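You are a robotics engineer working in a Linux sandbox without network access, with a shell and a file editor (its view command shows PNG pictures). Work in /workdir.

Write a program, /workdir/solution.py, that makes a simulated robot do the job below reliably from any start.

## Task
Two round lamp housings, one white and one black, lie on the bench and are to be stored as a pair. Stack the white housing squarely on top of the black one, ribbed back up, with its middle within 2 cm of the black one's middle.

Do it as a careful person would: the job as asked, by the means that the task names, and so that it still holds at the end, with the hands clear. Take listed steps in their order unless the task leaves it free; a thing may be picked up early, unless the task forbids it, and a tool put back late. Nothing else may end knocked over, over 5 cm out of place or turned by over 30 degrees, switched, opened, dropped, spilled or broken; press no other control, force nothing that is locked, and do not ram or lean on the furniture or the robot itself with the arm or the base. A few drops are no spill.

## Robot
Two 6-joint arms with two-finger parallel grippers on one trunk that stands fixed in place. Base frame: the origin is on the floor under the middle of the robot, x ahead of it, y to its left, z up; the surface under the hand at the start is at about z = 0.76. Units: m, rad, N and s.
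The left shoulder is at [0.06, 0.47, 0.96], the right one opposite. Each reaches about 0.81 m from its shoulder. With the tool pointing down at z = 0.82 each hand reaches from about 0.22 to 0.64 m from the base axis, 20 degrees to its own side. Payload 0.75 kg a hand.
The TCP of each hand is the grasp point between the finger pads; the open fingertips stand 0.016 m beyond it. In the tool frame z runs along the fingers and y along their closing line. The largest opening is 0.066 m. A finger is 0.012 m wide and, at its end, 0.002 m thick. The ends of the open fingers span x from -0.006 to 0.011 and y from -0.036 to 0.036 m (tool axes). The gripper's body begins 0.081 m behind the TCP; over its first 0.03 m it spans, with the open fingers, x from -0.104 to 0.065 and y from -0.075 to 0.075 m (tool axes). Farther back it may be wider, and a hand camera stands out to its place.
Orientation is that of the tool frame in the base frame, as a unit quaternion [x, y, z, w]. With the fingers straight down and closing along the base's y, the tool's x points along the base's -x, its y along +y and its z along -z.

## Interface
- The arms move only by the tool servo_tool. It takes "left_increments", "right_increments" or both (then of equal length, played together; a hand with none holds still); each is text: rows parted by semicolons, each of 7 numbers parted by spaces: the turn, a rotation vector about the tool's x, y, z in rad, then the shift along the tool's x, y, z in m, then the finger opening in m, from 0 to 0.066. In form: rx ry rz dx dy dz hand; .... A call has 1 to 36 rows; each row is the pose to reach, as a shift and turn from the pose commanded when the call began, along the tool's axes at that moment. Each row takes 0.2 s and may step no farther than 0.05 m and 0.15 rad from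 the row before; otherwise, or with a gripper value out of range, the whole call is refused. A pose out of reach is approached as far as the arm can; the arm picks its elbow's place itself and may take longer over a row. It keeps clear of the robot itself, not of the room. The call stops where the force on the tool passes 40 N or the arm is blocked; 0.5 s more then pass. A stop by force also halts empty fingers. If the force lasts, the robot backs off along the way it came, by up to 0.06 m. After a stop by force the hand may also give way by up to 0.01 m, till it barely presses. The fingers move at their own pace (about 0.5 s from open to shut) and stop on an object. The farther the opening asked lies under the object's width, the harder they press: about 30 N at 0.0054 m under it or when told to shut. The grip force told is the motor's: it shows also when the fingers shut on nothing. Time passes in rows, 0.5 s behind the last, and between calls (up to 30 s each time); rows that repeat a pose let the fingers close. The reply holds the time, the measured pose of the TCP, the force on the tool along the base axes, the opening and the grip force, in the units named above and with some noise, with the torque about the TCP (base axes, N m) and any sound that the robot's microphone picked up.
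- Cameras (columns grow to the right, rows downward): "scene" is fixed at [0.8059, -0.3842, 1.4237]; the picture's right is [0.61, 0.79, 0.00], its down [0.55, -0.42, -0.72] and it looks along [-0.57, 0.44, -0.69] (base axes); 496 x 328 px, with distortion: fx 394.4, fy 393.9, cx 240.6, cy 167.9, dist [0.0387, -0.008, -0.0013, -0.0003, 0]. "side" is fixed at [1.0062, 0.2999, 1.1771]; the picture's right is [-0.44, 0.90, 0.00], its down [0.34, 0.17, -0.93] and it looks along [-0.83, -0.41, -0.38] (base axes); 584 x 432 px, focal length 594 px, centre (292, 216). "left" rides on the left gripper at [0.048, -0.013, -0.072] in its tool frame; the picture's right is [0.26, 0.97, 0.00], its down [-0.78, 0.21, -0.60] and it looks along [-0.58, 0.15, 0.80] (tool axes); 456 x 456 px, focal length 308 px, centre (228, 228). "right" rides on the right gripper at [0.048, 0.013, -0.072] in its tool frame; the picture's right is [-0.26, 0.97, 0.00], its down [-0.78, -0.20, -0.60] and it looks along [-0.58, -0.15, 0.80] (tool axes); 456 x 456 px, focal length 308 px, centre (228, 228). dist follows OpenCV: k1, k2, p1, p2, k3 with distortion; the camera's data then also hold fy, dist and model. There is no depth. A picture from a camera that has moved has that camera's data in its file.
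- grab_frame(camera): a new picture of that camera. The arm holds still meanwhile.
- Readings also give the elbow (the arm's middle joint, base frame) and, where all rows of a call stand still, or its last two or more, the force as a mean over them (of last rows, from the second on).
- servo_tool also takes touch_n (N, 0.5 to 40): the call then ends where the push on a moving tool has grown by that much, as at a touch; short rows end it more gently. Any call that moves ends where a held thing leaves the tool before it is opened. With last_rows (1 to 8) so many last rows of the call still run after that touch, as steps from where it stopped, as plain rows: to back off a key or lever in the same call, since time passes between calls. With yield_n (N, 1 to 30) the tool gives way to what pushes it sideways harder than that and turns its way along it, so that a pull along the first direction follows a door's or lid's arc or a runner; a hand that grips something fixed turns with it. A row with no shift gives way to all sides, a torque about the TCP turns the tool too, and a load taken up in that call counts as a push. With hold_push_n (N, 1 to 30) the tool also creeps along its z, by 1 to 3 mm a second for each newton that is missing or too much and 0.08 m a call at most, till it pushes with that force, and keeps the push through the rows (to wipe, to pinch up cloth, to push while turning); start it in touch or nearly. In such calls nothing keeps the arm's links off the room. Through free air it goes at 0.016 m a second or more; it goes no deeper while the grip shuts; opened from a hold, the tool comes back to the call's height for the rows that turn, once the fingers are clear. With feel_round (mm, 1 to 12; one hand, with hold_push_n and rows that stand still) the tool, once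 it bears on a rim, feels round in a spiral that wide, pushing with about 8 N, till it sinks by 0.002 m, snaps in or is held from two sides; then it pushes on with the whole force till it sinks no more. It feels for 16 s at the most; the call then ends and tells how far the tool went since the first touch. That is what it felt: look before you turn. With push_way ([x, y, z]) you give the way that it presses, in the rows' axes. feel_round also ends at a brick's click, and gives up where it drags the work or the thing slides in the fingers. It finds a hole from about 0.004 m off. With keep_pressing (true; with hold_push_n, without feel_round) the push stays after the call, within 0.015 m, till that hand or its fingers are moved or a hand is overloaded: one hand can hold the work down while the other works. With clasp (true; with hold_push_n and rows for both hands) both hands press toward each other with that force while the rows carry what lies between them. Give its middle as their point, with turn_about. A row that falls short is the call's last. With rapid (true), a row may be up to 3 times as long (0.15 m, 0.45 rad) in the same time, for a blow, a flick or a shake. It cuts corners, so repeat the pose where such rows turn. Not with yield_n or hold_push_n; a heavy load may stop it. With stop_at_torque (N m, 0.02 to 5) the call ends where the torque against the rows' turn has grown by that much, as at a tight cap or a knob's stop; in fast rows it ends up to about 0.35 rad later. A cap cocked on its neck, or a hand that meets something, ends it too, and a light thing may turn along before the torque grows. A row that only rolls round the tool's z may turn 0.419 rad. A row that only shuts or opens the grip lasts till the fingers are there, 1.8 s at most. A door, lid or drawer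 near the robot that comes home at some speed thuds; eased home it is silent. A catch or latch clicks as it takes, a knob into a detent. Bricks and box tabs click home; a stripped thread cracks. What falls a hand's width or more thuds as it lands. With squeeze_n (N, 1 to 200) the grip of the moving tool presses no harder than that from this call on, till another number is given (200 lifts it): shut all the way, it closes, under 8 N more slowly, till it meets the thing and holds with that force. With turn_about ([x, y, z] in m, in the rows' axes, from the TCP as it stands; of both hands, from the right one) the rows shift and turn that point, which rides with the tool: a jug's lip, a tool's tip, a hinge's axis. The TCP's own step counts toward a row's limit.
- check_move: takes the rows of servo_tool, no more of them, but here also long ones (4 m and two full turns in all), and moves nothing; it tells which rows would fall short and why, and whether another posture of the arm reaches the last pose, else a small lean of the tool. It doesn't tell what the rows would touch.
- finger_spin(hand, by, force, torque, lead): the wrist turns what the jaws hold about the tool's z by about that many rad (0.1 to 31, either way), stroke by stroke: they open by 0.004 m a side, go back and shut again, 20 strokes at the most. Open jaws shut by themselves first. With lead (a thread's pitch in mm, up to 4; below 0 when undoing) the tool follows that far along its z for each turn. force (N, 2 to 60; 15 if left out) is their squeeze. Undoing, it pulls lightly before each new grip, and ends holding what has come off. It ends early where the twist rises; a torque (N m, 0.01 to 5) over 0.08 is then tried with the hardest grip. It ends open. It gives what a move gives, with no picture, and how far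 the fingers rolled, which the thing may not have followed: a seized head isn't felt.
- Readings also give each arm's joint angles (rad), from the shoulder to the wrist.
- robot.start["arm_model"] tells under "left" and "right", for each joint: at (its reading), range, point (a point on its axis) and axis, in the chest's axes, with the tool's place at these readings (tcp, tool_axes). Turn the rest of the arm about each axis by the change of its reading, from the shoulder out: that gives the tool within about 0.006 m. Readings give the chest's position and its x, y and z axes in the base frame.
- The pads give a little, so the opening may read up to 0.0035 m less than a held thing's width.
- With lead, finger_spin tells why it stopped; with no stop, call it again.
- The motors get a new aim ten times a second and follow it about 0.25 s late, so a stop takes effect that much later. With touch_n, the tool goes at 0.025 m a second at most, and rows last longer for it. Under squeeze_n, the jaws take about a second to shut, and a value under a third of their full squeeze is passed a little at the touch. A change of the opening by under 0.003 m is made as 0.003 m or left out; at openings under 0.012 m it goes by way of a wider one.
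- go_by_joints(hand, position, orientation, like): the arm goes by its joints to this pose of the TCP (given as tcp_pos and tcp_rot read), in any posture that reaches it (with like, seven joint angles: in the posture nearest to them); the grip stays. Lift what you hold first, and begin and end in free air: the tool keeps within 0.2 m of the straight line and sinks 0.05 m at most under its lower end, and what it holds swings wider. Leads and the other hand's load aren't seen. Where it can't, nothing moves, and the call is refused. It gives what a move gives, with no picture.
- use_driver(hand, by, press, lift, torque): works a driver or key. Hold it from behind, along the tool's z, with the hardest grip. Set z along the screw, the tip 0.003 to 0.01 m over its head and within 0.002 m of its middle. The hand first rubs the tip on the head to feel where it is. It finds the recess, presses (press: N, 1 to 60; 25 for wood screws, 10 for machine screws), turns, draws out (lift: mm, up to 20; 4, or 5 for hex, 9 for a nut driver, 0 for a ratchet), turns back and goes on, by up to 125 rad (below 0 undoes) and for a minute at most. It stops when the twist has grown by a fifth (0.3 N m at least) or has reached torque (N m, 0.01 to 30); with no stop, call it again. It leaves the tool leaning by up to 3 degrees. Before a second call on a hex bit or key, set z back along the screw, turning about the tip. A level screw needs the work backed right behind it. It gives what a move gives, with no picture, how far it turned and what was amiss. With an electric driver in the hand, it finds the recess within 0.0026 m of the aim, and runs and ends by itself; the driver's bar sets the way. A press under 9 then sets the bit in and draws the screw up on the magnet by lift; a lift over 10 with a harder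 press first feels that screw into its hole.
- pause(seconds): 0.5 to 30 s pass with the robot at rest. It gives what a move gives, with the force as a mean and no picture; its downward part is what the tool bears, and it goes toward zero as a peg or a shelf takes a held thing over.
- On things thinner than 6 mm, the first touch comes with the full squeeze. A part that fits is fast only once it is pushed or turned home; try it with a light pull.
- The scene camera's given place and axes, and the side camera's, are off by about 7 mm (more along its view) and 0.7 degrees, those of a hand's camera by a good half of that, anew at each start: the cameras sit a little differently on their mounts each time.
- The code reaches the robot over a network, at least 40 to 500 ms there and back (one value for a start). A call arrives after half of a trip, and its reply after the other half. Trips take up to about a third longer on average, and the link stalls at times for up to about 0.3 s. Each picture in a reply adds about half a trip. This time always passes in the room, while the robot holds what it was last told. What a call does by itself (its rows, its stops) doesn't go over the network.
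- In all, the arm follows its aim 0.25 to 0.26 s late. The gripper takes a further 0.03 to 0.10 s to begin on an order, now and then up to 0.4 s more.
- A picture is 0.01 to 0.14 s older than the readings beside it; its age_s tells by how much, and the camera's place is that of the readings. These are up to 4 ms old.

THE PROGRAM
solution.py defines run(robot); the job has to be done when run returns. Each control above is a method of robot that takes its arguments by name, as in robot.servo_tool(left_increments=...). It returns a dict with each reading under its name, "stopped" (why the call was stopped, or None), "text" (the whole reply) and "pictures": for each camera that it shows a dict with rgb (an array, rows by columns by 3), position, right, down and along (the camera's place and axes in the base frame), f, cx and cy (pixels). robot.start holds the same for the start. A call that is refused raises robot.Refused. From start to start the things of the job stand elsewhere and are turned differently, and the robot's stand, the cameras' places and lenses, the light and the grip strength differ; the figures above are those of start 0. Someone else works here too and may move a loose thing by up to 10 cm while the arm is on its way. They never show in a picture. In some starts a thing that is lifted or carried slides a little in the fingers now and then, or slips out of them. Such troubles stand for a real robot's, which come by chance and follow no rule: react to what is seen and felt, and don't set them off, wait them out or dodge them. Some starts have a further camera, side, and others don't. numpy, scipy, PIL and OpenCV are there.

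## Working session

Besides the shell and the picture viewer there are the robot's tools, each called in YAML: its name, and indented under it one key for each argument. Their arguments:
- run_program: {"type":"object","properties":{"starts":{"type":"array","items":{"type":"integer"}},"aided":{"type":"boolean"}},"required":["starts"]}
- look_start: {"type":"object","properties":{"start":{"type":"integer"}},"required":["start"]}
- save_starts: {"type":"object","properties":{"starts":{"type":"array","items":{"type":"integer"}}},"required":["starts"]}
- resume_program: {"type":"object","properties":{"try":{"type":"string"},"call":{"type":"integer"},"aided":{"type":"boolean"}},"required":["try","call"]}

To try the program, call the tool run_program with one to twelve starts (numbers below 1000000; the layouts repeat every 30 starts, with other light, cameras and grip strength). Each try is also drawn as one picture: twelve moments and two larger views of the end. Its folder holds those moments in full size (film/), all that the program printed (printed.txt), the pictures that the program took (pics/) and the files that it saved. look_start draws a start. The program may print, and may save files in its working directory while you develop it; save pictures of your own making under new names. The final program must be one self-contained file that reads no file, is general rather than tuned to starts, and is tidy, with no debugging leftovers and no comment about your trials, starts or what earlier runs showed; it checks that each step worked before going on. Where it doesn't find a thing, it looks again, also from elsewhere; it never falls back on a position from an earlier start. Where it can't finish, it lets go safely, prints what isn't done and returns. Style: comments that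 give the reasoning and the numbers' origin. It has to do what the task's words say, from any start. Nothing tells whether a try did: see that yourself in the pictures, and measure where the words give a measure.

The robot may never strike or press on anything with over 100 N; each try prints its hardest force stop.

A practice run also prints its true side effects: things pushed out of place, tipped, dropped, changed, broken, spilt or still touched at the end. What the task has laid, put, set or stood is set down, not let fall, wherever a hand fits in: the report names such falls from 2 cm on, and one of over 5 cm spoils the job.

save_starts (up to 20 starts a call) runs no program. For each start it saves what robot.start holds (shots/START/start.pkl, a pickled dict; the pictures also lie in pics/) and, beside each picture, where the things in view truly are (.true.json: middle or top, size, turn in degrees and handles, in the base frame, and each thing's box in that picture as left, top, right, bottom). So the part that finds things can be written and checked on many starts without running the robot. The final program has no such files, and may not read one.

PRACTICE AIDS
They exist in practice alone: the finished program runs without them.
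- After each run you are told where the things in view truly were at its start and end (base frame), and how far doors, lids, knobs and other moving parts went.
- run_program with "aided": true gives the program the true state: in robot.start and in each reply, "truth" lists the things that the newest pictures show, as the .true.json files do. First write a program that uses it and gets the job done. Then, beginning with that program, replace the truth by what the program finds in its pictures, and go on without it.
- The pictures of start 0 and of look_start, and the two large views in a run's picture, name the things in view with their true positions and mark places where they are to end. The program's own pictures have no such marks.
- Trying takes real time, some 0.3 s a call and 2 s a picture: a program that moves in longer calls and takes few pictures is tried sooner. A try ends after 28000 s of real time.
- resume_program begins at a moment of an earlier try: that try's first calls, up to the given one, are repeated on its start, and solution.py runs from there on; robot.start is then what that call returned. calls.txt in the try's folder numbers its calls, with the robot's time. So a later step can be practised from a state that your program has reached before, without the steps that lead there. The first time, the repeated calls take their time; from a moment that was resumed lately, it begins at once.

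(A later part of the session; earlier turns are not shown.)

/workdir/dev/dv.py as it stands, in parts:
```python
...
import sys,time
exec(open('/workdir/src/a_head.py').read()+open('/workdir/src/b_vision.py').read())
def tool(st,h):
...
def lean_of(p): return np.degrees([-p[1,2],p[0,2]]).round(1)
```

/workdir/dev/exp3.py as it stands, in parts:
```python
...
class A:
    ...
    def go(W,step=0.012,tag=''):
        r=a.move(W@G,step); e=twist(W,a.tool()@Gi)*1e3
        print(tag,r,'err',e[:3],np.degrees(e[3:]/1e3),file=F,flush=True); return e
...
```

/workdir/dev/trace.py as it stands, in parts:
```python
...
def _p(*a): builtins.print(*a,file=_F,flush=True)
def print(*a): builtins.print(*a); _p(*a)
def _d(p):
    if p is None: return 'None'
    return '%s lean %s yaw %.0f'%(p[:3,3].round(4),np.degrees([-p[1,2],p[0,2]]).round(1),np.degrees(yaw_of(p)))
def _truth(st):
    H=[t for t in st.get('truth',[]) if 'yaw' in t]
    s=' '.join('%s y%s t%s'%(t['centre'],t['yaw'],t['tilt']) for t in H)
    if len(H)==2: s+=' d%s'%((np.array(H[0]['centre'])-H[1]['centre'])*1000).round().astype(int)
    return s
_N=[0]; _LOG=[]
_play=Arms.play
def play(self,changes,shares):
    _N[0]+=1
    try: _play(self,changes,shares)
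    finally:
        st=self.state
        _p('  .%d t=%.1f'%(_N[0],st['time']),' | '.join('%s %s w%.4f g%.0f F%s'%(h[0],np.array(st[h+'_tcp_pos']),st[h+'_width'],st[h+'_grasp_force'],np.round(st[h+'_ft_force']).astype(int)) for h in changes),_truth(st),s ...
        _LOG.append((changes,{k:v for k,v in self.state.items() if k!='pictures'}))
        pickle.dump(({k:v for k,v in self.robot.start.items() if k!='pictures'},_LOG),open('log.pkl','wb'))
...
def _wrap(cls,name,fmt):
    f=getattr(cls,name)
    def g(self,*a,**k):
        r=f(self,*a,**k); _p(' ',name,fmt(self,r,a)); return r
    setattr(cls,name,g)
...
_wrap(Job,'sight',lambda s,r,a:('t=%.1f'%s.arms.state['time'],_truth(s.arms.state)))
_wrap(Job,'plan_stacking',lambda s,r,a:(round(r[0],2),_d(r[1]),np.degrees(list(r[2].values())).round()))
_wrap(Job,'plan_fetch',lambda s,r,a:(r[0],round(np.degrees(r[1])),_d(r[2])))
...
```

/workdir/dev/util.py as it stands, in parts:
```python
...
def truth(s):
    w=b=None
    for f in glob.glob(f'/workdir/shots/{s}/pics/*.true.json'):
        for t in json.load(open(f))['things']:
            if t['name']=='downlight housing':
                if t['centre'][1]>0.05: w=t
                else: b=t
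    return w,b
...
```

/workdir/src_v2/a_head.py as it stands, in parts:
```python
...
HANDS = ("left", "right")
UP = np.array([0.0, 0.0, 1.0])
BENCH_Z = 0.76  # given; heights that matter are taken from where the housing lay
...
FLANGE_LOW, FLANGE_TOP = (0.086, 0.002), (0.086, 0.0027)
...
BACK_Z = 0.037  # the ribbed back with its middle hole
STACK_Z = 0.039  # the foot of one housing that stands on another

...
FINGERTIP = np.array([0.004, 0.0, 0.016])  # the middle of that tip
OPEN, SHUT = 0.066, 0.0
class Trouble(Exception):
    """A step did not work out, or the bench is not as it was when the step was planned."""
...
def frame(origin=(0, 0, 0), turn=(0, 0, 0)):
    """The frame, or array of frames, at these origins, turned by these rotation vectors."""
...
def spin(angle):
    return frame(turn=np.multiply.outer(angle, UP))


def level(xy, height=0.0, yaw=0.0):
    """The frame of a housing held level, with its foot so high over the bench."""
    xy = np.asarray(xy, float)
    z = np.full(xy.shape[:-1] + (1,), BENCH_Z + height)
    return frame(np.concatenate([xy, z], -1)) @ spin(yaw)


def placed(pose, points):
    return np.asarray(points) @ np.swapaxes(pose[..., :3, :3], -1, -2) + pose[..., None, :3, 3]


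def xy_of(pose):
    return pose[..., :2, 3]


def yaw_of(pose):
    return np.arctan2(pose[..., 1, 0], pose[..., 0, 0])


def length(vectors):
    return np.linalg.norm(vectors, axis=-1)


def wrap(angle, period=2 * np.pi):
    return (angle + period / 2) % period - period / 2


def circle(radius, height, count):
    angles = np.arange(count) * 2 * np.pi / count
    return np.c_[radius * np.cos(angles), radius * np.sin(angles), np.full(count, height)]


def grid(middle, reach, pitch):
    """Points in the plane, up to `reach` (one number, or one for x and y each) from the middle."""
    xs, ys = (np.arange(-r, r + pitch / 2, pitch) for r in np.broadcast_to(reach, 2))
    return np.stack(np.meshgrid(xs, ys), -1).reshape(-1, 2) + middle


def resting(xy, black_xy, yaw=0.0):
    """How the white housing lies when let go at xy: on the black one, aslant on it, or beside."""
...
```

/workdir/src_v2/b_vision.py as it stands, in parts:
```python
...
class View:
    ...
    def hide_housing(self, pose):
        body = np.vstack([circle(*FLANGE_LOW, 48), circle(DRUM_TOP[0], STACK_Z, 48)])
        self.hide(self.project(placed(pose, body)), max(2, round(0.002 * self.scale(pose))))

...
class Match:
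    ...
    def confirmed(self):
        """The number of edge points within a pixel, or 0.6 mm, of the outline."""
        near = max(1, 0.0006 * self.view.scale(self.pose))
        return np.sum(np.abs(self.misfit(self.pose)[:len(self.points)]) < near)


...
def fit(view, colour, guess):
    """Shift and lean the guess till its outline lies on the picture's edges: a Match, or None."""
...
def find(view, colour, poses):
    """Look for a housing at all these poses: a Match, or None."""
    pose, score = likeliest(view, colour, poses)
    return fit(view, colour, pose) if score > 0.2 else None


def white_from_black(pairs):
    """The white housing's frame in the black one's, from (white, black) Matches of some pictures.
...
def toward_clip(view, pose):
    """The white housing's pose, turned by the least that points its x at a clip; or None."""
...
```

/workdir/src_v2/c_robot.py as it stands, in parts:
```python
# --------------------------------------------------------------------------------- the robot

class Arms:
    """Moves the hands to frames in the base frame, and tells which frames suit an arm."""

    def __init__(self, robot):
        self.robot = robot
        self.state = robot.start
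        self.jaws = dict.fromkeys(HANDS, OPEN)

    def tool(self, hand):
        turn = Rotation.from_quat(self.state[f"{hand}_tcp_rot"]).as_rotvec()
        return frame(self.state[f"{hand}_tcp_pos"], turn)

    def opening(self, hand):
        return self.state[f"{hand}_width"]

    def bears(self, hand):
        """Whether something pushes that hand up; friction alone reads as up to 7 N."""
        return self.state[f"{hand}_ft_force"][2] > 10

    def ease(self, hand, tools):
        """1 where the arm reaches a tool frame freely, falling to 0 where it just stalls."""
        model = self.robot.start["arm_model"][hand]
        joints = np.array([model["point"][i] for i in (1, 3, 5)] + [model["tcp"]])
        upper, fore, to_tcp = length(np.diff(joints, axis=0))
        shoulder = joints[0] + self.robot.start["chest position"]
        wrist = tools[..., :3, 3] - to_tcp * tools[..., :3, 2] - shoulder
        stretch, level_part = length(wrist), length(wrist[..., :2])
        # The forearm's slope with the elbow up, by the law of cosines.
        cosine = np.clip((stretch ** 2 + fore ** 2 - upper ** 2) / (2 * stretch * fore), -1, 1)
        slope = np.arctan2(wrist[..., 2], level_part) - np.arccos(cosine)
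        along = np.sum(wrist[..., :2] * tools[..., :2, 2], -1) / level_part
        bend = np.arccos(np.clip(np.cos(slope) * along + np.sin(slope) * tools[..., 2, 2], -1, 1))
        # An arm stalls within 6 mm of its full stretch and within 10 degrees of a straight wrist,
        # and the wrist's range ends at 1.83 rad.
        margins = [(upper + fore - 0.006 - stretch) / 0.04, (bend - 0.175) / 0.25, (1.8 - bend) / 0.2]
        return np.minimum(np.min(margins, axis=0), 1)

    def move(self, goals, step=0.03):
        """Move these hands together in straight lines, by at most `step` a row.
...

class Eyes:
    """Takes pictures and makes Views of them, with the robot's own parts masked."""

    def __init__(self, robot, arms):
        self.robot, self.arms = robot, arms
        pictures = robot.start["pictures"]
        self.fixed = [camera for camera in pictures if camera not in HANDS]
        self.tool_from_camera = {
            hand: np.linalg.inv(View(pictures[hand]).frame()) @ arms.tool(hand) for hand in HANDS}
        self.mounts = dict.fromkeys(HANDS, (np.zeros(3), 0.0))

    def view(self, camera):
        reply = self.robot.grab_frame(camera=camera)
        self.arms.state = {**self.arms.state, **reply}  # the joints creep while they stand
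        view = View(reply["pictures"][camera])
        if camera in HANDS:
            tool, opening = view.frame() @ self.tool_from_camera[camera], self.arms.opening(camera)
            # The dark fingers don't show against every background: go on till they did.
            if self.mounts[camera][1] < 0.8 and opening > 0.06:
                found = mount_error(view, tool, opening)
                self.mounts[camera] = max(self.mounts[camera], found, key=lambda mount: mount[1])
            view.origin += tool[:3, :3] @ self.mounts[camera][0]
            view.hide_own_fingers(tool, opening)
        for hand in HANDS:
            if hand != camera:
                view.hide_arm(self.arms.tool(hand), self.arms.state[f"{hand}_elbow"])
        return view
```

```bash
cd /workdir && python3 - <<'EOF'
s=open('src/c_robot.py').read()
eyes=s[s.index('class Eyes:'):]
arms='''# --------------------------------------------------------------------------------- the robot

class Arm:
    """One arm: its reach, and the friction in its shoulder."""

    def __init__(self, start, hand):
        model = start["arm_model"][hand]
        joints = np.array([model["point"][i] for i in (1, 3, 5)] + [model["tcp"]])
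        self.shoulder = joints[0] + start["chest position"]
        self.upper, self.fore, self.to_tcp = length(np.diff(joints, axis=0))
        self.jaws = OPEN
        # The shoulder sticks till its aim leads it by an angle: this one down, that one up. The
        # two lie 0.03 to 0.05 rad apart, which is 2 to 3 cm at the hand. They are learnt in moving.
        self.leads = np.zeros(2)
        self.aim = None  # the shoulder's, where known

    def wrist(self, tools):
        """From the shoulder to the wrist, for these tool frames."""
        return tools[..., :3, 3] - self.to_tcp * tools[..., :3, 2] - self.shoulder

    def slope(self, tools, link, other):
        """The slope of the line to the wrist, and a link's angle to it by the law of cosines."""
        wrist = self.wrist(tools)
        stretch = length(wrist)
        cosine = (stretch ** 2 + link ** 2 - other ** 2) / (2 * stretch * link)
        return np.arcsin(wrist[..., 2] / stretch), np.arccos(np.clip(cosine, -1, 1))

    def ease(self, tools):
        """1 where the arm reaches a tool frame freely, falling to 0 where it just stalls."""
        wrist = self.wrist(tools)
        forearm = np.subtract(*self.slope(tools, self.fore, self.upper))
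        along = np.sum(wrist[..., :2] * tools[..., :2, 2], -1) / length(wrist[..., :2])
        bend = np.arccos(np.clip(np.cos(forearm) * along + np.sin(forearm) * tools[..., 2, 2], -1, 1))
        # An arm stalls within 6 mm of its full stretch and within 10 degrees of a straight wrist,
        # and the wrist's range ends at 1.83 rad.
        spare = self.upper + self.fore - 0.006 - length(wrist)
        return np.minimum(np.min([spare / 0.04, (bend - 0.175) / 0.25, (1.8 - bend) / 0.2], axis=0), 1)

    def shoulder_angle(self, tool):
        return np.add(*self.slope(tool, self.upper, self.fore))

    def raised(self, tool, angle):
        """That tool frame with the shoulder alone turned up by the angle."""
        axis = np.cross(self.wrist(tool), UP)
        return frame(self.shoulder, axis / length(axis) * angle) @ frame(-self.shoulder) @ tool

    def aims(self, path):
        """The frames to ask for so that the hand follows a path that begins where it is."""
        angle = self.shoulder_angle(path[0])
        rest = self.leads.mean()
        lead_now = rest if self.aim is None else self.aim - angle
        self.goal = self.shoulder_angle(path[-1])
        self.way = self.goal - angle
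        lead = np.interp(self.way, [-0.001, 0.001], self.leads)
        # At the end the lead is taken back, or the shoulder would creep on by 0.6 mm a second.
        self.aim = self.goal + rest
        return [self.raised(tool, lead - lead_now) for tool in path] + [self.raised(path[-1], rest - lead_now)]

    def learn(self, tool):
        """What the shoulder has fallen short by in the last move is added to its lead that way."""
        if abs(self.way) > 0.001:
            up = int(self.way > 0)
            self.leads[up] += self.goal - self.shoulder_angle(tool)
            band = np.clip(self.leads[1] - self.leads[0], 0, 0.06)  # more than that is no friction
            self.leads[up] = self.leads[1 - up] + (band if up else -band)


class Arms(dict):
    """Both arms by name. Moves the hands to frames in the base frame."""

    def __init__(self, robot):
        super().__init__({hand: Arm(robot.start, hand) for hand in HANDS})
        self.robot = robot
        self.state = robot.start

    def tool(self, hand):
        turn = Rotation.from_quat(self.state[f"{hand}_tcp_rot"]).as_rotvec()
        return frame(self.state[f"{hand}_tcp_pos"], turn)

    def opening(self, hand):
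        return self.state[f"{hand}_width"]

    def miss(self, hand, goal):
        """How far the hand is from that frame; a turn counts as at 10 cm from its axis."""
        turn, shift = np.split(increment(self.tool(hand), goal), 2)
        return max(length(shift), 0.1 * length(turn))

    def move(self, goals, step):
        """Move these hands together in straight lines toward their goals, by at most `step` a row.

        The rows are reckoned from where a hand is, not from where it was told to be, so what held
        it back in the last move is made up for in this one. Only half of the last 3 mm is asked
        for: else the sticking joints hunt round the goal by a millimetre or two.
        """
        misses = {hand: self.miss(hand, goal) for hand, goal in goals.items()}
        count = int(np.clip(np.ceil(max(misses.values()) / min(step, 0.012) / 1), 1, 32))
        # The first row takes up the friction, and the last ones wait for the arm to come to rest.
        shares = np.minimum(np.arange(count + 3) / count, 1)
        rows = {}
        for hand, goal in goals.items():
            tool = self.tool(hand)
            asked = max(0.5, 1 - 0.0015 / max(misses[hand], 1e-6))
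            path = [between(tool, goal, asked * share) for share in shares]
            rows[hand] = [increment(tool, aim) for aim in self[hand].aims(path)]
        self.play(rows)
        for hand in goals:
            self[hand].learn(self.tool(hand))

    def settle(self, goals, step, within, tries):
        """Move till every hand is that near its goal; gives the largest miss."""
        for _ in range(tries):
            self.move(goals, step)
            miss = max(self.miss(hand, goal) for hand, goal in goals.items())
            if miss < within:
                break
        return miss

    def set_jaws(self, hand, opening):
        self[hand].jaws = opening
        # Four rows at rest cover the gripper's delay of up to 0.5 s and its stroke of 0.5 s.
        self.play({hand: np.zeros((4, 6))})

    def pause(self, seconds):
        self.state = {**self.state, **self.robot.pause(seconds=seconds)}

    def play(self, rows):
        increments = {
            f"{hand}_increments": "; ".join(
                " ".join(f"{value:.5f}" for value in [*row, self[hand].jaws]) for row in rows[hand])
            for hand in rows}
        try:
            self.state = self.robot.servo_tool(**increments)
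            amiss = self.state["stopped"]
        except self.robot.Refused as refusal:
            amiss = refusal
        if amiss:
            for hand in rows:
                self[hand].aim = None
            raise Trouble(f"a move did not run to its end: {amiss}")


'''
arms=arms.replace('''        count = int(np.clip(np.ceil(max(misses.values()) / min(step, 0.012) / 1), 1, 32))
''','''        changes = np.array([increment(self.tool(hand), goal) for hand, goal in goals.items()])
        turn = min(4 * step, 0.12)  # turns slow down along with the shifts
        count = max(length(changes[:, :3]).max() / turn, length(changes[:, 3:]).max() / step)
        count = int(np.clip(np.ceil(count), 1, 32))
''').replace('''        misses = {hand: self.miss(hand, goal) for hand, goal in goals.items()}
''','').replace("max(misses[hand], 1e-6)","max(self.miss(hand, goal), 1e-6)")
open('src/c_robot.py','w').write(arms+eyes)

s=open('src/a_head.py').read()
s=s.replace('''def circle(radius''','''def increment(start, end):
    """The turn and the shift from one frame to another, along the first one's axes."""
    change = np.linalg.inv(start) @ end
    return np.r_[Rotation.from_matrix(change[:3, :3]).as_rotvec(), change[:3, 3]]


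def between(start, end, share):
    turn, shift = np.split(share * increment(start, end), 2)
    return start @ frame(shift, turn)


def circle(radius''',1)
s=s.replace('''def length(vectors)''','''def lean_of(pose):
    return np.arccos(min(pose[2, 2], 1))


def length(vectors)''',1)
s=s.replace("STACK_Z = 0.039  # the foot of one housing that stands on another","STACK_Z = 0.0403  # the foot of one housing that stands on another's hinges")
open('src/a_head.py','w').write(s)
EOF
grep -n "STACK_Z" src/a_head.py src/b_vision.py
cat > src/d_job.py <<'EOF'
# ----------------------------------------------------------------------------------- the job

# Where the fingertips go, as (radius, height) in the housing's frame. At GRIP they lie on the lower
# half of the clip's blade, 4 mm outside the hinge's bosses and 11 mm over the flange. From the two
# places before it the hand's camera has the whole housing between the open fingers.
HOVER, NEAR, GRIP = (0.10, 0.10), (0.088, 0.055), (0.080, 0.014)
CLIP_WIDTH = (0.009, 0.017)  # 14 mm, less up to 3.5 mm that the pads give; the bosses are 32 mm
# Places for the empty hand to watch the black housing from, the best first. They clear the white one.
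WATCH = [(0.13, 0.10), (0.20, 0.12), (0.28, 0.15)]
# The fingers lean outward from the housing. Under 15 degrees their broad roots touch its back;
# past 45 the camera nears the bench.
TILTS = np.radians([15, 20, 25, 30, 35, 40, 45])

CARRY_Z = STACK_Z + 0.011  # clears the black one though the housing sags and the arm is some mm low
CLEAR_Z = 0.13  # empty fingertips this high pass 5 cm over the finished stack
ALLOWED = 0.02  # the offset between the middles that the task gives
# The white housing is hollow, and its rim (radius 70 mm) just spans the black one's back (67 mm).
# It bears on the two hinges alone, and slides off one of them if it comes down 1 mm aside or is
# pressed on aslant. So it is centred and levelled in the air, and let go from a gap of 2 mm.
GAP = 0.002
CENTRED, LEVEL = 0.0005, np.radians(0.7)  # what the two hands' cameras can tell
FLAT = np.radians(2.5)  # three times that; off a hinge it leans by 4 degrees or more
ROUNDS = 12

BENCH = grid((0.5, 0.0), (0.32, 0.65), 0.01)  # all that lies within the arms' reach
# The white housing on top of the black one but off its hinges, in the black one's frame.
ASKEW = np.vstack([frame(np.insert(grid(0, 0.032, 0.008), 2, STACK_Z - 0.004, axis=1), lean)
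                   for angle in (0.17, 0.35) for lean in circle(angle, 0, 8)])
# How it can slide in the fingers, in its own frame: down from them, and swinging about the clip.
SLIDES = np.array([frame((GRIP[0] - inward, 0, 0.022 - down), (0, -swing, 0)) @ frame((-GRIP[0], 0, -0.022))
                   for inward in (-0.008, 0, 0.008) for down in np.arange(0, 0.025, 0.005)
                   for swing in np.arange(-0.1, 0.45, 0.05)])
# (x, y, heading) for the left hand to look from, 27 cm up; the right hand's are their mirror image.
# The first two also take the arms out of the fixed cameras' view.
LOOKOUTS = [(0.30, 0.42, -0.7), (0.30, 0.42, 0.1), (0.34, 0.15, 0.0), (0.45, 0.20, -0.5)]


def other_than(hand):
    return HANDS[1 - HANDS.index(hand)]


def hand_at(station, tilt):
    """The tool's frame in the housing's: fingers astride the clip, pointing down and inward."""
    radius, height = station
    return frame((radius, 0, height), (0, tilt, 0)) @ frame(turn=(np.pi, 0, 0)) @ frame(-FINGERTIP)


def around(pose, reach):
    """That pose shifted over the bench, up to `reach` each way."""
    return frame(np.insert(grid(0, reach, 0.006), 2, 0, axis=1)) @ pose


def rim_apart(pose, other):
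    """How far the rim of a housing at one pose is from the rim of one at the other, at the most."""
    return length(placed(pose - other, circle(*FLANGE_LOW, 8))).max()


class Hold:
    """The white housing in one hand."""

    def __init__(self, arms, hand, pose, seen):
        self.arms, self.hand = arms, hand
        self.seen = self.in_tool(seen)  # as the hand's own camera has it, with that camera's errors
        self.grip = self.in_tool(pose)  # as it is best known

    def in_tool(self, pose):
        return np.linalg.inv(self.arms.tool(self.hand)) @ pose

    def pose(self):
        return self.arms.tool(self.hand) @ self.grip

    def holding(self):
        return self.arms.opening(self.hand) > CLIP_WIDTH[0]

    def follow(self, view):
        """Find the housing in the hand's picture, and make up for it if it has slid."""
        expected = self.arms.tool(self.hand) @ self.seen
        match = fit(view, "white", expected) or find(view, "white", expected @ SLIDES)
        if match is None:
            raise Trouble("the white housing is not to be seen in the hand")
        if rim_apart(match.pose, expected) > 0.002:
            seen = self.in_tool(match.pose)
            self.seen, self.grip = seen, seen @ np.linalg.inv(self.seen) @ self.grip
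        return match

    def toward(self, goal, step=0.008):
        """One move toward the goal; gives by how much the housing's rim then misses it."""
        self.arms.move({self.hand: goal @ np.linalg.inv(self.grip)}, step)
        if not self.holding():
            raise Trouble("the clip has slipped out of the fingers")
        return rim_apart(goal, self.pose())

    def reach(self, goal, within, tries=5):
        return any(self.toward(goal) < within for _ in range(tries))


class Job:
    def __init__(self, robot):
        self.arms = Arms(robot)
        self.eyes = Eyes(robot, self.arms)
        self.white = None  # its frame
        self.black = None  # its xy
        self.trim = dict.fromkeys(HANDS, 0.0)  # added to GRIP's radius after a missed pinch

    def result(self):
        """As last seen: the offset between the middles (infinite unless stacked), and the lean."""
        stacked = abs(self.white[2, 3] - BENCH_Z - STACK_Z) < 0.012
        offset = length(xy_of(self.white) - self.black) if stacked else np.inf
        return offset, lean_of(self.white)

    # ---- looking

    def survey(self):
        """Find both housings afresh, if need be from other places."""
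        for lookout in [None, *LOOKOUTS]:
            if lookout:
                x, y, heading = lookout
                self.arms.move({hand: level((x, side * y), 0.27, np.pi + side * heading)
                                @ hand_at((0, 0), 0) for hand, side in zip(HANDS, (1, -1))}, 0.03)
            if self.look_round():
                return
        raise Trouble("the two housings are not both to be seen")

    def look_round(self):
        """Take each housing from the camera that tells it best; False if one is in no picture."""
        white_poses = level(BENCH)
        if self.black is not None:
            white_poses = np.vstack([white_poses, resting(grid(self.black, 0.15, 0.008), self.black),
                                     level(self.black) @ ASKEW])
        whites, blacks, pairs = [], [], []
        for camera in [*HANDS, *self.eyes.fixed]:
            view = self.eyes.view(camera)

            def doubt(match):
                # A hand's camera is turned by some degrees; a fixed one is off by 1 to 2 cm.
                error = 0.06 * length(match.pose[:3, 3] - view.origin) if camera in HANDS else 0.018
                return error * (match.shown / match.confirmed()) ** 2

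            white = find(view, "white", white_poses)
            if white is not None:
                turned = toward_clip(view, white.pose)
                if turned is not None:
                    whites.append((doubt(white), turned))
                view.hide_housing(white.pose)
            black = find(view, "black", level(BENCH))
            if black is not None:
                blacks.append((doubt(black), xy_of(black.pose)))
                if white is not None:
                    pairs.append((white, black))
        if blacks:
            self.black = min(blacks, key=lambda entry: entry[0])[1]
        if not (whites and blacks):
            return False
        white = min(whites, key=lambda entry: entry[0])[1]
        if length(xy_of(white) - self.black) > 2 * FLANGE_TOP[0]:
            self.white = level(xy_of(white), 0, yaw_of(white))
        elif pairs:
            self.white = level(self.black) @ white_from_black(pairs) @ spin(yaw_of(white))
        else:
            return False
        return True

    def see_white(self, hand, expected, within):
        """The white housing as this hand's camera has it, x toward the clip that it is to take."""
        view = self.eyes.view(hand)
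        match = find(view, "white", around(expected, 0.048))
        pose = None if match is None else toward_clip(view, match.pose)
        if (pose is None or length(xy_of(pose) - xy_of(expected)) > within
                or abs(wrap(yaw_of(pose) - yaw_of(expected))) > 0.3):
            raise Trouble("the white housing is not where it was")
        return pose

    def sight(self, hold):
        """Find the black housing below the held one; True if two pictures show them both."""
        for cameras in (HANDS, self.eyes.fixed):
            views = {camera: self.eyes.view(camera) for camera in cameras}
            pairs = []
            for camera, view in views.items():
                white = (hold.follow(view) if camera == hold.hand
                         else find(view, "white", around(hold.pose(), 0.048)))
                if white is not None:
                    view.hide_housing(white.pose)
                    black = find(view, "black", around(level(xy_of(white.pose)), 0.15))
                    if black is not None:
                        pairs.append((white, black))
            if pairs:
                relative, held = white_from_black(pairs), hold.pose()
                self.black = xy_of(held) - xy_of(relative)
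                if len(pairs) > 1:  # one picture alone tells height and lean worse than the readings
                    hold.grip = hold.in_tool(level(self.black) @ relative @ spin(yaw_of(held)))
                return len(pairs) > 1
        raise Trouble("the black housing is not to be seen below the white one")

    # ---- planning

    def watch(self, hand, white):
        """The ease and the frame for the empty hand to watch from, facing the one that holds `white`."""
        outward = -white[:2, 0]
        # If the white one comes from the watcher's side, it keeps behind it.
        middle = self.black + outward * max((xy_of(white) - self.black) @ outward, 0)
        options = [(0.3 * rank + 0.3 * abs(turn) + 0.5 * abs(tilt - 0.5),
                    level(middle, 0, yaw_of(white) + np.pi + turn) @ hand_at(station, tilt))
                   for rank, station in enumerate(WATCH) for turn in (-0.5, 0, 0.5) for tilt in TILTS[1::2]]
        costs, tools = map(np.array, zip(*options))
        eases = self.arms[hand].ease(tools) - costs
        return eases.max(), tools[eases.argmax()]

    def plan(self, hands, ends):
        """The easiest way for one of these hands to take the white housing to one of these poses.

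        Gives its ease, the hand, its tilt, and the housing's frame before and after.
        """
        options = []
        for hand in hands:
            for end in ends:
                watching = self.watch(other_than(hand), end)[0] + 0.3
                for start in (self.white, self.white @ spin(np.pi)):
                    path = np.array([between(start, end, share) for share in np.linspace(0, 1, 5)])
                    turn = abs(wrap(yaw_of(end) - yaw_of(start)))
                    for tilt in TILTS:
                        tools = path @ hand_at(GRIP, tilt)
                        *xy, z = placed(tools[0], [[0.048, 0, -0.072]])[0]  # the camera, its lowest part
                        if z - BENCH_Z > (0.065 if length(xy - self.black) < 0.13 else 0.04):
                            ease = min(self.arms[hand].ease(tools).min(), watching)
                            # A clip holds best at 25 to 30 degrees.
                            options.append((ease - 0.5 * abs(tilt - 0.45) - 0.1 * turn, hand, tilt, start, end))
        return max(options, key=lambda option: option[0])

    # ---- acting

    def advance(self):
        """Do the next step from what the survey found."""
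        ease, hand, tilt, start, end = self.plan(HANDS, level(self.black, CARRY_Z, np.arange(36) * np.pi / 18))
        self.stack(hand, tilt, start, end)

    def pinch(self, hand, tilt, start):
        """Close in on the clip by the hand's own camera and shut the jaws on it."""
        seen = start
        for station, within in ((HOVER, 0.04), (NEAR, 0.012)):
            goals = {hand: seen @ hand_at(station, tilt)}
            if station == HOVER:
                goals[other_than(hand)] = self.aside
            if self.arms.settle(goals, 0.03, within=0.008, tries=3) > 0.02:
                raise Trouble("an arm does not reach the white housing")
            seen = self.see_white(hand, seen, within)
        goal = seen @ frame((self.trim[hand], 0, 0)) @ hand_at(GRIP, tilt)
        if self.arms.settle({hand: goal}, 0.01, within=0.0015, tries=8) > 0.005:
            raise Trouble("the fingers do not get down beside the clip")
        self.arms.set_jaws(hand, SHUT)
        if not CLIP_WIDTH[0] < self.arms.opening(hand) < CLIP_WIDTH[1]:
            # Too wide is on the bosses, so too far in; shut on nothing is too far out.
            too_far_in = self.arms.opening(hand) > CLIP_WIDTH[0]
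            self.trim[hand] = np.clip(self.trim[hand] + (0.002 if too_far_in else -0.002), -0.004, 0.004)
            raise Trouble("the fingers have missed the clip")
        # The survey tells height and lean better than this one camera.
        pose = frame((*xy_of(seen) - xy_of(start), 0)) @ start @ spin(wrap(yaw_of(seen) - yaw_of(start)))
        return Hold(self.arms, hand, pose, seen)

    def lift(self, hold):
        """Straight up, so that its rim does not catch on a hinge, and only then level."""
        start = hold.pose()
        hold.reach(frame((0, 0, 0.012)) @ start, within=0.005)
        if not hold.reach(level(xy_of(start), CARRY_Z, yaw_of(start)), within=0.004):
            raise Trouble("the arm does not lift the white housing")

    def carry(self, hold, end):
        """In short legs, with a look after each whether the housing has slid in the fingers."""
        start = hold.pose()
        start = level(xy_of(start), CARRY_Z, yaw_of(start))
        legs = int(np.ceil(rim_apart(start, end) / 0.04))
        watcher = other_than(hold.hand)
        for share in np.arange(1, legs + 1) / legs:
            here = hold.pose()
            hold.follow(self.eyes.view(hold.hand))
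            if hold.pose()[2, 3] < BENCH_Z + CARRY_Z - 0.004 or lean_of(hold.pose()) > 0.04:
                hold.reach(level(xy_of(here), CARRY_Z, yaw_of(here)), within=0.004)
            if not hold.reach(between(start, end, share), within=0.006):
                raise Trouble("the arm does not follow")

    def stack(self, hand, tilt, start, end):
        """Lift the white housing, centre it over the black one and let it go."""
        print(f"Stacking with the {hand} hand.")
        self.aside = self.watch(other_than(hand), level(xy_of(start), 0, yaw_of(end)))[1]
        hold = self.pinch(hand, tilt, start)
        origin = xy_of(hold.pose())
        try:
            self.lift(hold)
            self.carry(hold, end)
            self.seat(hold, yaw_of(end))
        except Trouble:
            if hold.holding():
                self.carry(hold, level(origin, CARRY_Z, yaw_of(hold.pose())))
                hold.reach(resting(origin, self.black, yaw_of(hold.pose())), within=0.002, tries=8)
            raise

    def seat(self, hold, yaw):
        """Look and correct by turns, till the white housing hovers just over the black one's middle."""
        watcher = other_than(hold.hand)
        self.arms.settle({watcher: self.watch(watcher, hold.pose())[1]}, 0.03, within=0.01, tries=2)

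        def misses():
            pose = hold.pose()
            return length(xy_of(pose) - self.black), pose[2, 3] - BENCH_Z - STACK_Z - GAP, lean_of(pose)

        for attempt in range(20):
            self.sight(hold)
            self.arms.pause(0.5)  # for new readings, as the joints have crept meanwhile
            aside, above, lean = misses()
            if aside < CENTRED and abs(above) < 0.0012 and lean < LEVEL:
                break
            if aside > 0.004:
                hold.reach(level(xy_of(hold.pose()), CARRY_Z, yaw), within=0.004)
                self.carry(hold, level(self.black, CARRY_Z, yaw))
            goal = level(self.black, STACK_Z + GAP + (0.004 if aside > 0.004 or above > 0.006 else 0), yaw)
            for _ in range(12):
                hold.toward(goal)
                if length(xy_of(hold.pose() - goal)) < CENTRED and rim_apart(hold.pose(), goal) < 0.0015:
                    break
        self.arms.set_jaws(hold.hand, OPEN)

    def withdraw(self, height=CLEAR_Z):
        """Open the jaws and draw the hands back along their fingers, up to that height."""
        for hand in HANDS:
            for _ in range(3):
                try:
                    if self.arms.opening(hand) < 0.06:
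                        self.arms.set_jaws(hand, OPEN)
                    tool = self.arms.tool(hand)
                    rise = BENCH_Z + height - placed(tool, [FINGERTIP])[0, 2]
                    if rise > 0.035:
                        back = tool @ frame((0, 0, rise / min(tool[2, 2], -0.5)))
                        self.arms.settle({hand: back}, 0.015, within=0.02, tries=2)
                    break
                except Trouble as trouble:
                    print(f"While letting go, {trouble}.")


def run(robot):
    job = Job(robot)
    for remaining in range(ROUNDS, -1, -1):
        offset = lean = np.inf
        try:
            job.survey()
            offset, lean = job.result()
            if (offset < ALLOWED / 2 and lean < FLAT) or remaining == 0:
                break
            job.advance()
        except Trouble as trouble:
            print(f"Looking again, as {trouble}.")
        job.withdraw()
    job.withdraw(CLEAR_Z + 0.06)
    if offset < ALLOWED:
        print(f"{'Done' if lean < FLAT else 'Not square'}: the white housing lies on the black one, "
              f"{offset * 1000:.0f} mm off its middle and {np.degrees(lean):.0f} degrees off level.")
    else:
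        print("Not done: the white housing is not seen to lie on the black one within 2 cm of its middle.")
EOF
python3 - <<'EOF'
s=open('/workdir/dev/trace.py').read()
s=s.replace("def play(self,changes,shares):","def play(self,changes):").replace("_play(self,changes,shares)","_play(self,changes)")
s=s.replace("_LOG.append((changes,","_LOG.append(({h:np.array(r[-1]) for h,r in changes.items()},")
s=s[:s.index("_wrap(Job,'plan_stacking'")]
s+='''_wrap(Job,'plan',lambda s,r,a:(round(r[0],2),r[1],round(np.degrees(r[2])),_d(r[3]),_d(r[4])))
_wrap(Hold,'toward',lambda s,r,a:('off %s lean %s L%s'%(((s.pose()-a[0])[:3,3]*1000).round(1),np.degrees([-s.pose()[1,2],s.pose()[0,2]]).round(1),(s.arms[s.hand].leads*1000).round().astype(int))))
_follow=Hold.follow
def follow(self,view):
    if not hasattr(self,'s0'): self.s0=self.seen
    m=_follow(self,view); d=increment(self.s0,self.in_tool(m.pose)); _p('  inhand',(d[3:]*1000).round(1),np.degrees(d[:2]).round(1),'%d/%d'%(m.confirmed(),m.shown)); return m
Hold.follow=follow
_pause=Arms.pause
def pause(self,s): _N[0]+=1; _pause(self,s)
Arms.pause=pause
_seat=Job.seat
def seat(self,hold,yaw):
    _sj=self.arms.set_jaws
    def sj(h,o):
        p=hold.pose(); B=[t for t in self.arms.state.get('truth',[]) if 'yaw' in t]
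        _p('  RELEASE t=%.1f'%self.arms.state['time'],((p-level(self.black))[:3,3]*1000).round(2),np.degrees([-p[1,2],p[0,2]]).round(1),'yaw %.0f'%np.degrees(yaw),_truth(self.arms.state)); _sj(h,o)
    self.arms.set_jaws=sj
    try: _seat(self,hold,yaw)
    finally: del self.arms.set_jaws
Job.seat=seat
'''
open('/workdir/dev/trace.py','w').write(s)
EOF
dev/mk.sh; cat dev/p1.py | head -40; cat dev/util.py
```

```text
src/a_head.py:29:STACK_Z = 0.0403  # the foot of one housing that stands on another's hinges
src/a_head.py:121:    slope = np.where(aslant, np.arctan2(STACK_Z, apart + overlap), 0.0)
src/a_head.py:122:    height = np.where(on_top, STACK_Z, FLANGE_TOP[0] * np.sin(slope))
src/b_vision.py:69:        body = np.vstack([circle(*FLANGE_LOW, 48), circle(DRUM_TOP[0], STACK_Z, 48)])
from util import *
import glob
exec(''.join(open(f).read() for f in sorted(glob.glob('/workdir/src/[a-d]_*.py'))))
import base
T=hand_at((0.08,0.014),0.4); print(T[:3,:3]); print(base.tool_axes(np.pi,0.4))
class R: pass
for s in range(30):
    r=R(); r.start=start(s); tw,tb=truth(s)
    j=Job(r); j.white=level(tw['centre'][:2],0,np.radians(tw['yaw'])); j.black=np.array(tb['centre'][:2])
    e0,w,t0=j.plan_stacking(np.array([j.white,j.white@spin(np.pi)]))
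    e,m,t=j.plan_stacking(j.meeting_places())
    hand,tilt,a,b=j.plan_fetch(m)
    ef=j.best_tilt(hand,np.array([between(a,b,k) for k in np.linspace(0,1,5)]),ONE_HAND_TILTS)[0]
    print(s,xy_of(j.white),j.black,'direct %.2f | meet %.2f'%(e0,e),xy_of(m).round(3),round(np.degrees(yaw_of(m))),np.degrees(list(t.values())).round(),'| fetch',hand,round(np.degrees(tilt)),'%.2f'%ef,round(np.degrees(yaw_of(a))))
    print('      ',[(j.arms.ease('left',np.array([between(j.white,m,k) for k in (0,.25,.5,.75,1)])@hand_at(GRIP,t))*10).round().astype(int).tolist() for t in np.radians([15,25,35,45])])
import pickle, json, glob, numpy as np, cv2
from PIL import Image
from scipy.spatial.transform import Rotation as Rot
np.set_printoptions(precision=4, suppress=True, linewidth=200)
def start(s): return pickle.load(open(f'/workdir/shots/{s}/start.pkl','rb'))
def truth(s):
    w=b=None
    for f in glob.glob(f'/workdir/shots/{s}/pics/*.true.json'):
        for t in json.load(open(f))['things']:
            if t['name']=='downlight housing':
                if t['centre'][1]>0.05: w=t
                else: b=t
    return w,b
def loadpic(path):
    d=json.load(open(path[:-4]+'.json'))
    d={k:(np.array(v) if isinstance(v,list) else v) for k,v in d.items()}
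    d['rgb']=np.array(Image.open(path).convert('RGB')); return d
def sheet(ims,cols,path,size=None):
    ims=[Image.fromarray(i) if isinstance(i,np.ndarray) else i for i in ims]
    if size: ims=[i.resize(size,Image.LANCZOS) for i in ims]
    w=max(i.size[0] for i in ims);h=max(i.size[1] for i in ims)
    W=Image.new('RGB',(w*cols,h*((len(ims)+cols-1)//cols)))
    for k,i in enumerate(ims): W.paste(i,(w*(k%cols),h*(k//cols)))
    W.save(path)
```

```bash
cd /workdir/dev && cat > p1.py <<'EOF'
from util import *
import glob,time
exec(''.join(open(f).read() for f in sorted(glob.glob('/workdir/src/[a-d]_*.py'))))
class R: pass
for s in range(30):
    r=R(); r.start=start(s); tw,tb=truth(s)
    j=Job(r); j.white=level(tw['centre'][:2],0,np.radians(tw['yaw'])); j.black=np.array(tb['centre'][:2]); t0=time.time()
    e,hand,tilt,a,b=j.plan(HANDS,level(j.black, CARRY_Z, np.arange(36) * np.pi / 18)); dt=time.time()-t0
    path=np.array([between(a,b,k) for k in np.linspace(0,1,5)]); we,wt=j.watch(other_than(hand),b); ft=placed(wt,[FINGERTIP])[0]
    out='%2d %s %s ease %.2f %s tilt %.0f yaw %.0f>%.0f %s watch %.2f r%.2f az %.0f tilt %.0f'%(s,xy_of(j.white),j.black,e,hand[0],np.degrees(tilt),np.degrees(yaw_of(a)),np.degrees(yaw_of(b)),(j.arms[hand].ease(path@hand_at(GRIP,tilt))*10).round().astype(int),we,length(ft[:2]-j.black),np.degrees(np.arctan2(*(ft[:2]-j.black)[::-1])),np.degrees(np.arccos(-wt[2,2])))
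    j.black=j.black+[0.05,-0.085]; e=j.plan(HANDS,level(j.black, CARRY_Z, np.arange(36) * np.pi / 18))
    print(out,'| moved %.2f %s %.1fs'%(e[0],e[1][0],dt))
EOF
python3 p1.py
```

```text
 0 [0.468 0.122] [ 0.38  -0.169] ease 0.68 l tilt 20 yaw 140>120 [ 8 10 10 10  8] watch 0.99 r0.13 az -60 tilt 30 | moved -0.21 l 0.3s
 1 [0.518 0.172] [ 0.352 -0.109] ease 0.91 l tilt 15 yaw 140>140 [10 10 10 10 10] watch 0.99 r0.13 az -40 tilt 30 | moved 0.36 l 0.3s
 2 [0.468 0.422] [ 0.367 -0.106] ease 0.85 l tilt 15 yaw 140>110 [10 10 10 10 10] watch 0.99 r0.13 az -70 tilt 30 | moved 0.73 l 0.3s
 3 [0.518 0.222] [ 0.464 -0.082] ease 0.89 l tilt 15 yaw 140>130 [10 10 10 10 10] watch 0.84 r0.13 az -79 tilt 30 | moved 0.17 l 0.3s
 4 [0.518 0.172] [ 0.465 -0.178] ease 0.17 l tilt 45 yaw 140>90 [ 7  4  6 10  4] watch 0.99 r0.13 az -90 tilt 30 | moved -1.05 l 0.3s
 5 [0.468 0.172] [ 0.322 -0.139] ease 0.91 l tilt 15 yaw 140>140 [10 10 10 10 10] watch 0.99 r0.13 az -40 tilt 30 | moved 0.24 l 0.3s
 6 [0.468 0.322] [ 0.399 -0.067] ease 0.77 l tilt 40 yaw 140>80 [10 10 10 10 10] watch 0.99 r0.13 az -100 tilt 30 | moved 0.75 l 0.3s
 7 [0.568 0.172] [ 0.472 -0.17 ] ease 0.26 l tilt 30 yaw 140>130 [ 3  5 10 10  5] watch 0.84 r0.13 az -79 tilt 30 | moved -0.97 l 0.3s
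 8 [0.468 0.322] [ 0.37  -0.048] ease 0.80 l tilt 45 yaw 140>160 [10 10 10 10 10] watch 0.84 r0.13 az -49 tilt 30 | moved 0.77 l 0.3s
 9 [0.468 0.172] [ 0.347 -0.154] ease 0.85 l tilt 15 yaw 140>120 [10 10 10 10 10] watch 0.99 r0.13 az -60 tilt 30 | moved 0.17 l 0.3s
10 [0.518 0.372] [ 0.352 -0.061] ease 0.91 l tilt 15 yaw 140>140 [10 10 10 10 10] watch 0.99 r0.13 az -40 tilt 30 | moved 0.83 l 0.2s
11 [0.518 0.172] [ 0.458 -0.191] ease 0.06 l tilt 45 yaw 140>90 [ 7  4  6 10  3] watch 0.99 r0.13 az -90 tilt 30 | moved -1.23 l 0.3s
12 [0.518 0.172] [ 0.451 -0.13 ] ease 0.65 l tilt 20 yaw 140>120 [ 9 10 10 10  7] watch 0.99 r0.13 az -60 tilt 30 | moved -0.30 l 0.3s
13 [0.568 0.222] [ 0.446 -0.106] ease 0.95 l tilt 20 yaw 140>140 [10 10 10 10 10] watch 0.84 r0.13 az -69 tilt 30 | moved 0.05 l 0.3s
14 [0.468 0.172] [ 0.314 -0.169] ease 0.83 l tilt 15 yaw 140>110 [10 10 10 10 10] watch 0.99 r0.13 az -70 tilt 30 | moved 0.06 l 0.3s
15 [0.518 0.172] [ 0.367 -0.169] ease 0.82 l tilt 20 yaw 140>120 [ 9 10 10 10  9] watch 0.99 r0.13 az -60 tilt 30 | moved -0.28 l 0.3s
16 [0.468 0.422] [ 0.364 -0.166] ease 0.77 l tilt 40 yaw 140>80 [10 10 10 10 10] watch 0.99 r0.13 az -100 tilt 30 | moved 0.10 l 0.3s
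17 [0.468 0.422] [ 0.331 -0.067] ease 0.86 l tilt 30 yaw 140>80 [10 10 10 10 10] watch 0.99 r0.13 az -100 tilt 30 | moved 0.81 l 0.3s
18 [0.468 0.322] [ 0.404 -0.082] ease 0.77 l tilt 15 yaw 140>140 [ 9 10 10 10 10] watch 0.84 r0.13 az -69 tilt 30 | moved 0.57 l 0.3s
19 [0.468 0.222] [ 0.412 -0.098] ease 0.86 l tilt 15 yaw 140>140 [10 10 10 10 10] watch 0.84 r0.13 az -69 tilt 30 | moved 0.18 l 0.3s
20 [0.568 0.222] [ 0.437 -0.167] ease 0.56 l tilt 25 yaw 140>120 [ 8  9 10 10  6] watch 0.99 r0.13 az -60 tilt 30 | moved -0.59 l 0.3s
21 [0.518 0.172] [ 0.452 -0.157] ease 0.38 l tilt 25 yaw 140>130 [ 4  8 10 10  6] watch 0.92 r0.13 az -50 tilt 20 | moved -0.60 l 0.3s
22 [0.568 0.172] [ 0.433 -0.193] ease 0.27 l tilt 30 yaw 140>130 [ 3  5 10 10  4] watch 0.99 r0.13 az -50 tilt 30 | moved -0.96 l 0.3s
23 [0.518 0.172] [ 0.469 -0.138] ease 0.40 l tilt 25 yaw 140>140 [ 4  8 10 10  6] watch 0.84 r0.13 az -69 tilt 30 | moved -0.49 l 0.3s
24 [0.468 0.222] [ 0.401 -0.054] ease 0.86 l tilt 15 yaw 140>140 [10 10 10 10 10] watch 0.84 r0.13 az -69 tilt 30 | moved 0.48 l 0.3s
25 [0.468 0.122] [ 0.369 -0.191] ease 0.31 l tilt 45 yaw 140>150 [ 8  5  8 10 10] watch 0.92 r0.13 az -30 tilt 20 | moved -0.39 l 0.3s
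26 [0.518 0.172] [ 0.456 -0.131] ease 0.56 l tilt 20 yaw 140>120 [ 9 10 10 10  6] watch 0.99 r0.13 az -60 tilt 30 | moved -0.31 l 0.3s
27 [0.518 0.172] [ 0.465 -0.154] ease 0.38 l tilt 25 yaw 140>130 [ 4  8 10 10  5] watch 0.84 r0.13 az -79 tilt 30 | moved -0.64 l 0.3s
28 [0.518 0.172] [ 0.411 -0.229] ease 0.08 l tilt 45 yaw 140>90 [ 7  4  4 10  3] watch 0.99 r0.13 az -90 tilt 30 | moved -1.50 l 0.3s
29 [0.518 0.272] [ 0.392 -0.111] ease 0.91 l tilt 15 yaw 140>140 [10 10 10 10 10] watch 0.99 r0.13 az -40 tilt 30 | moved 0.23 l 0.3s
```

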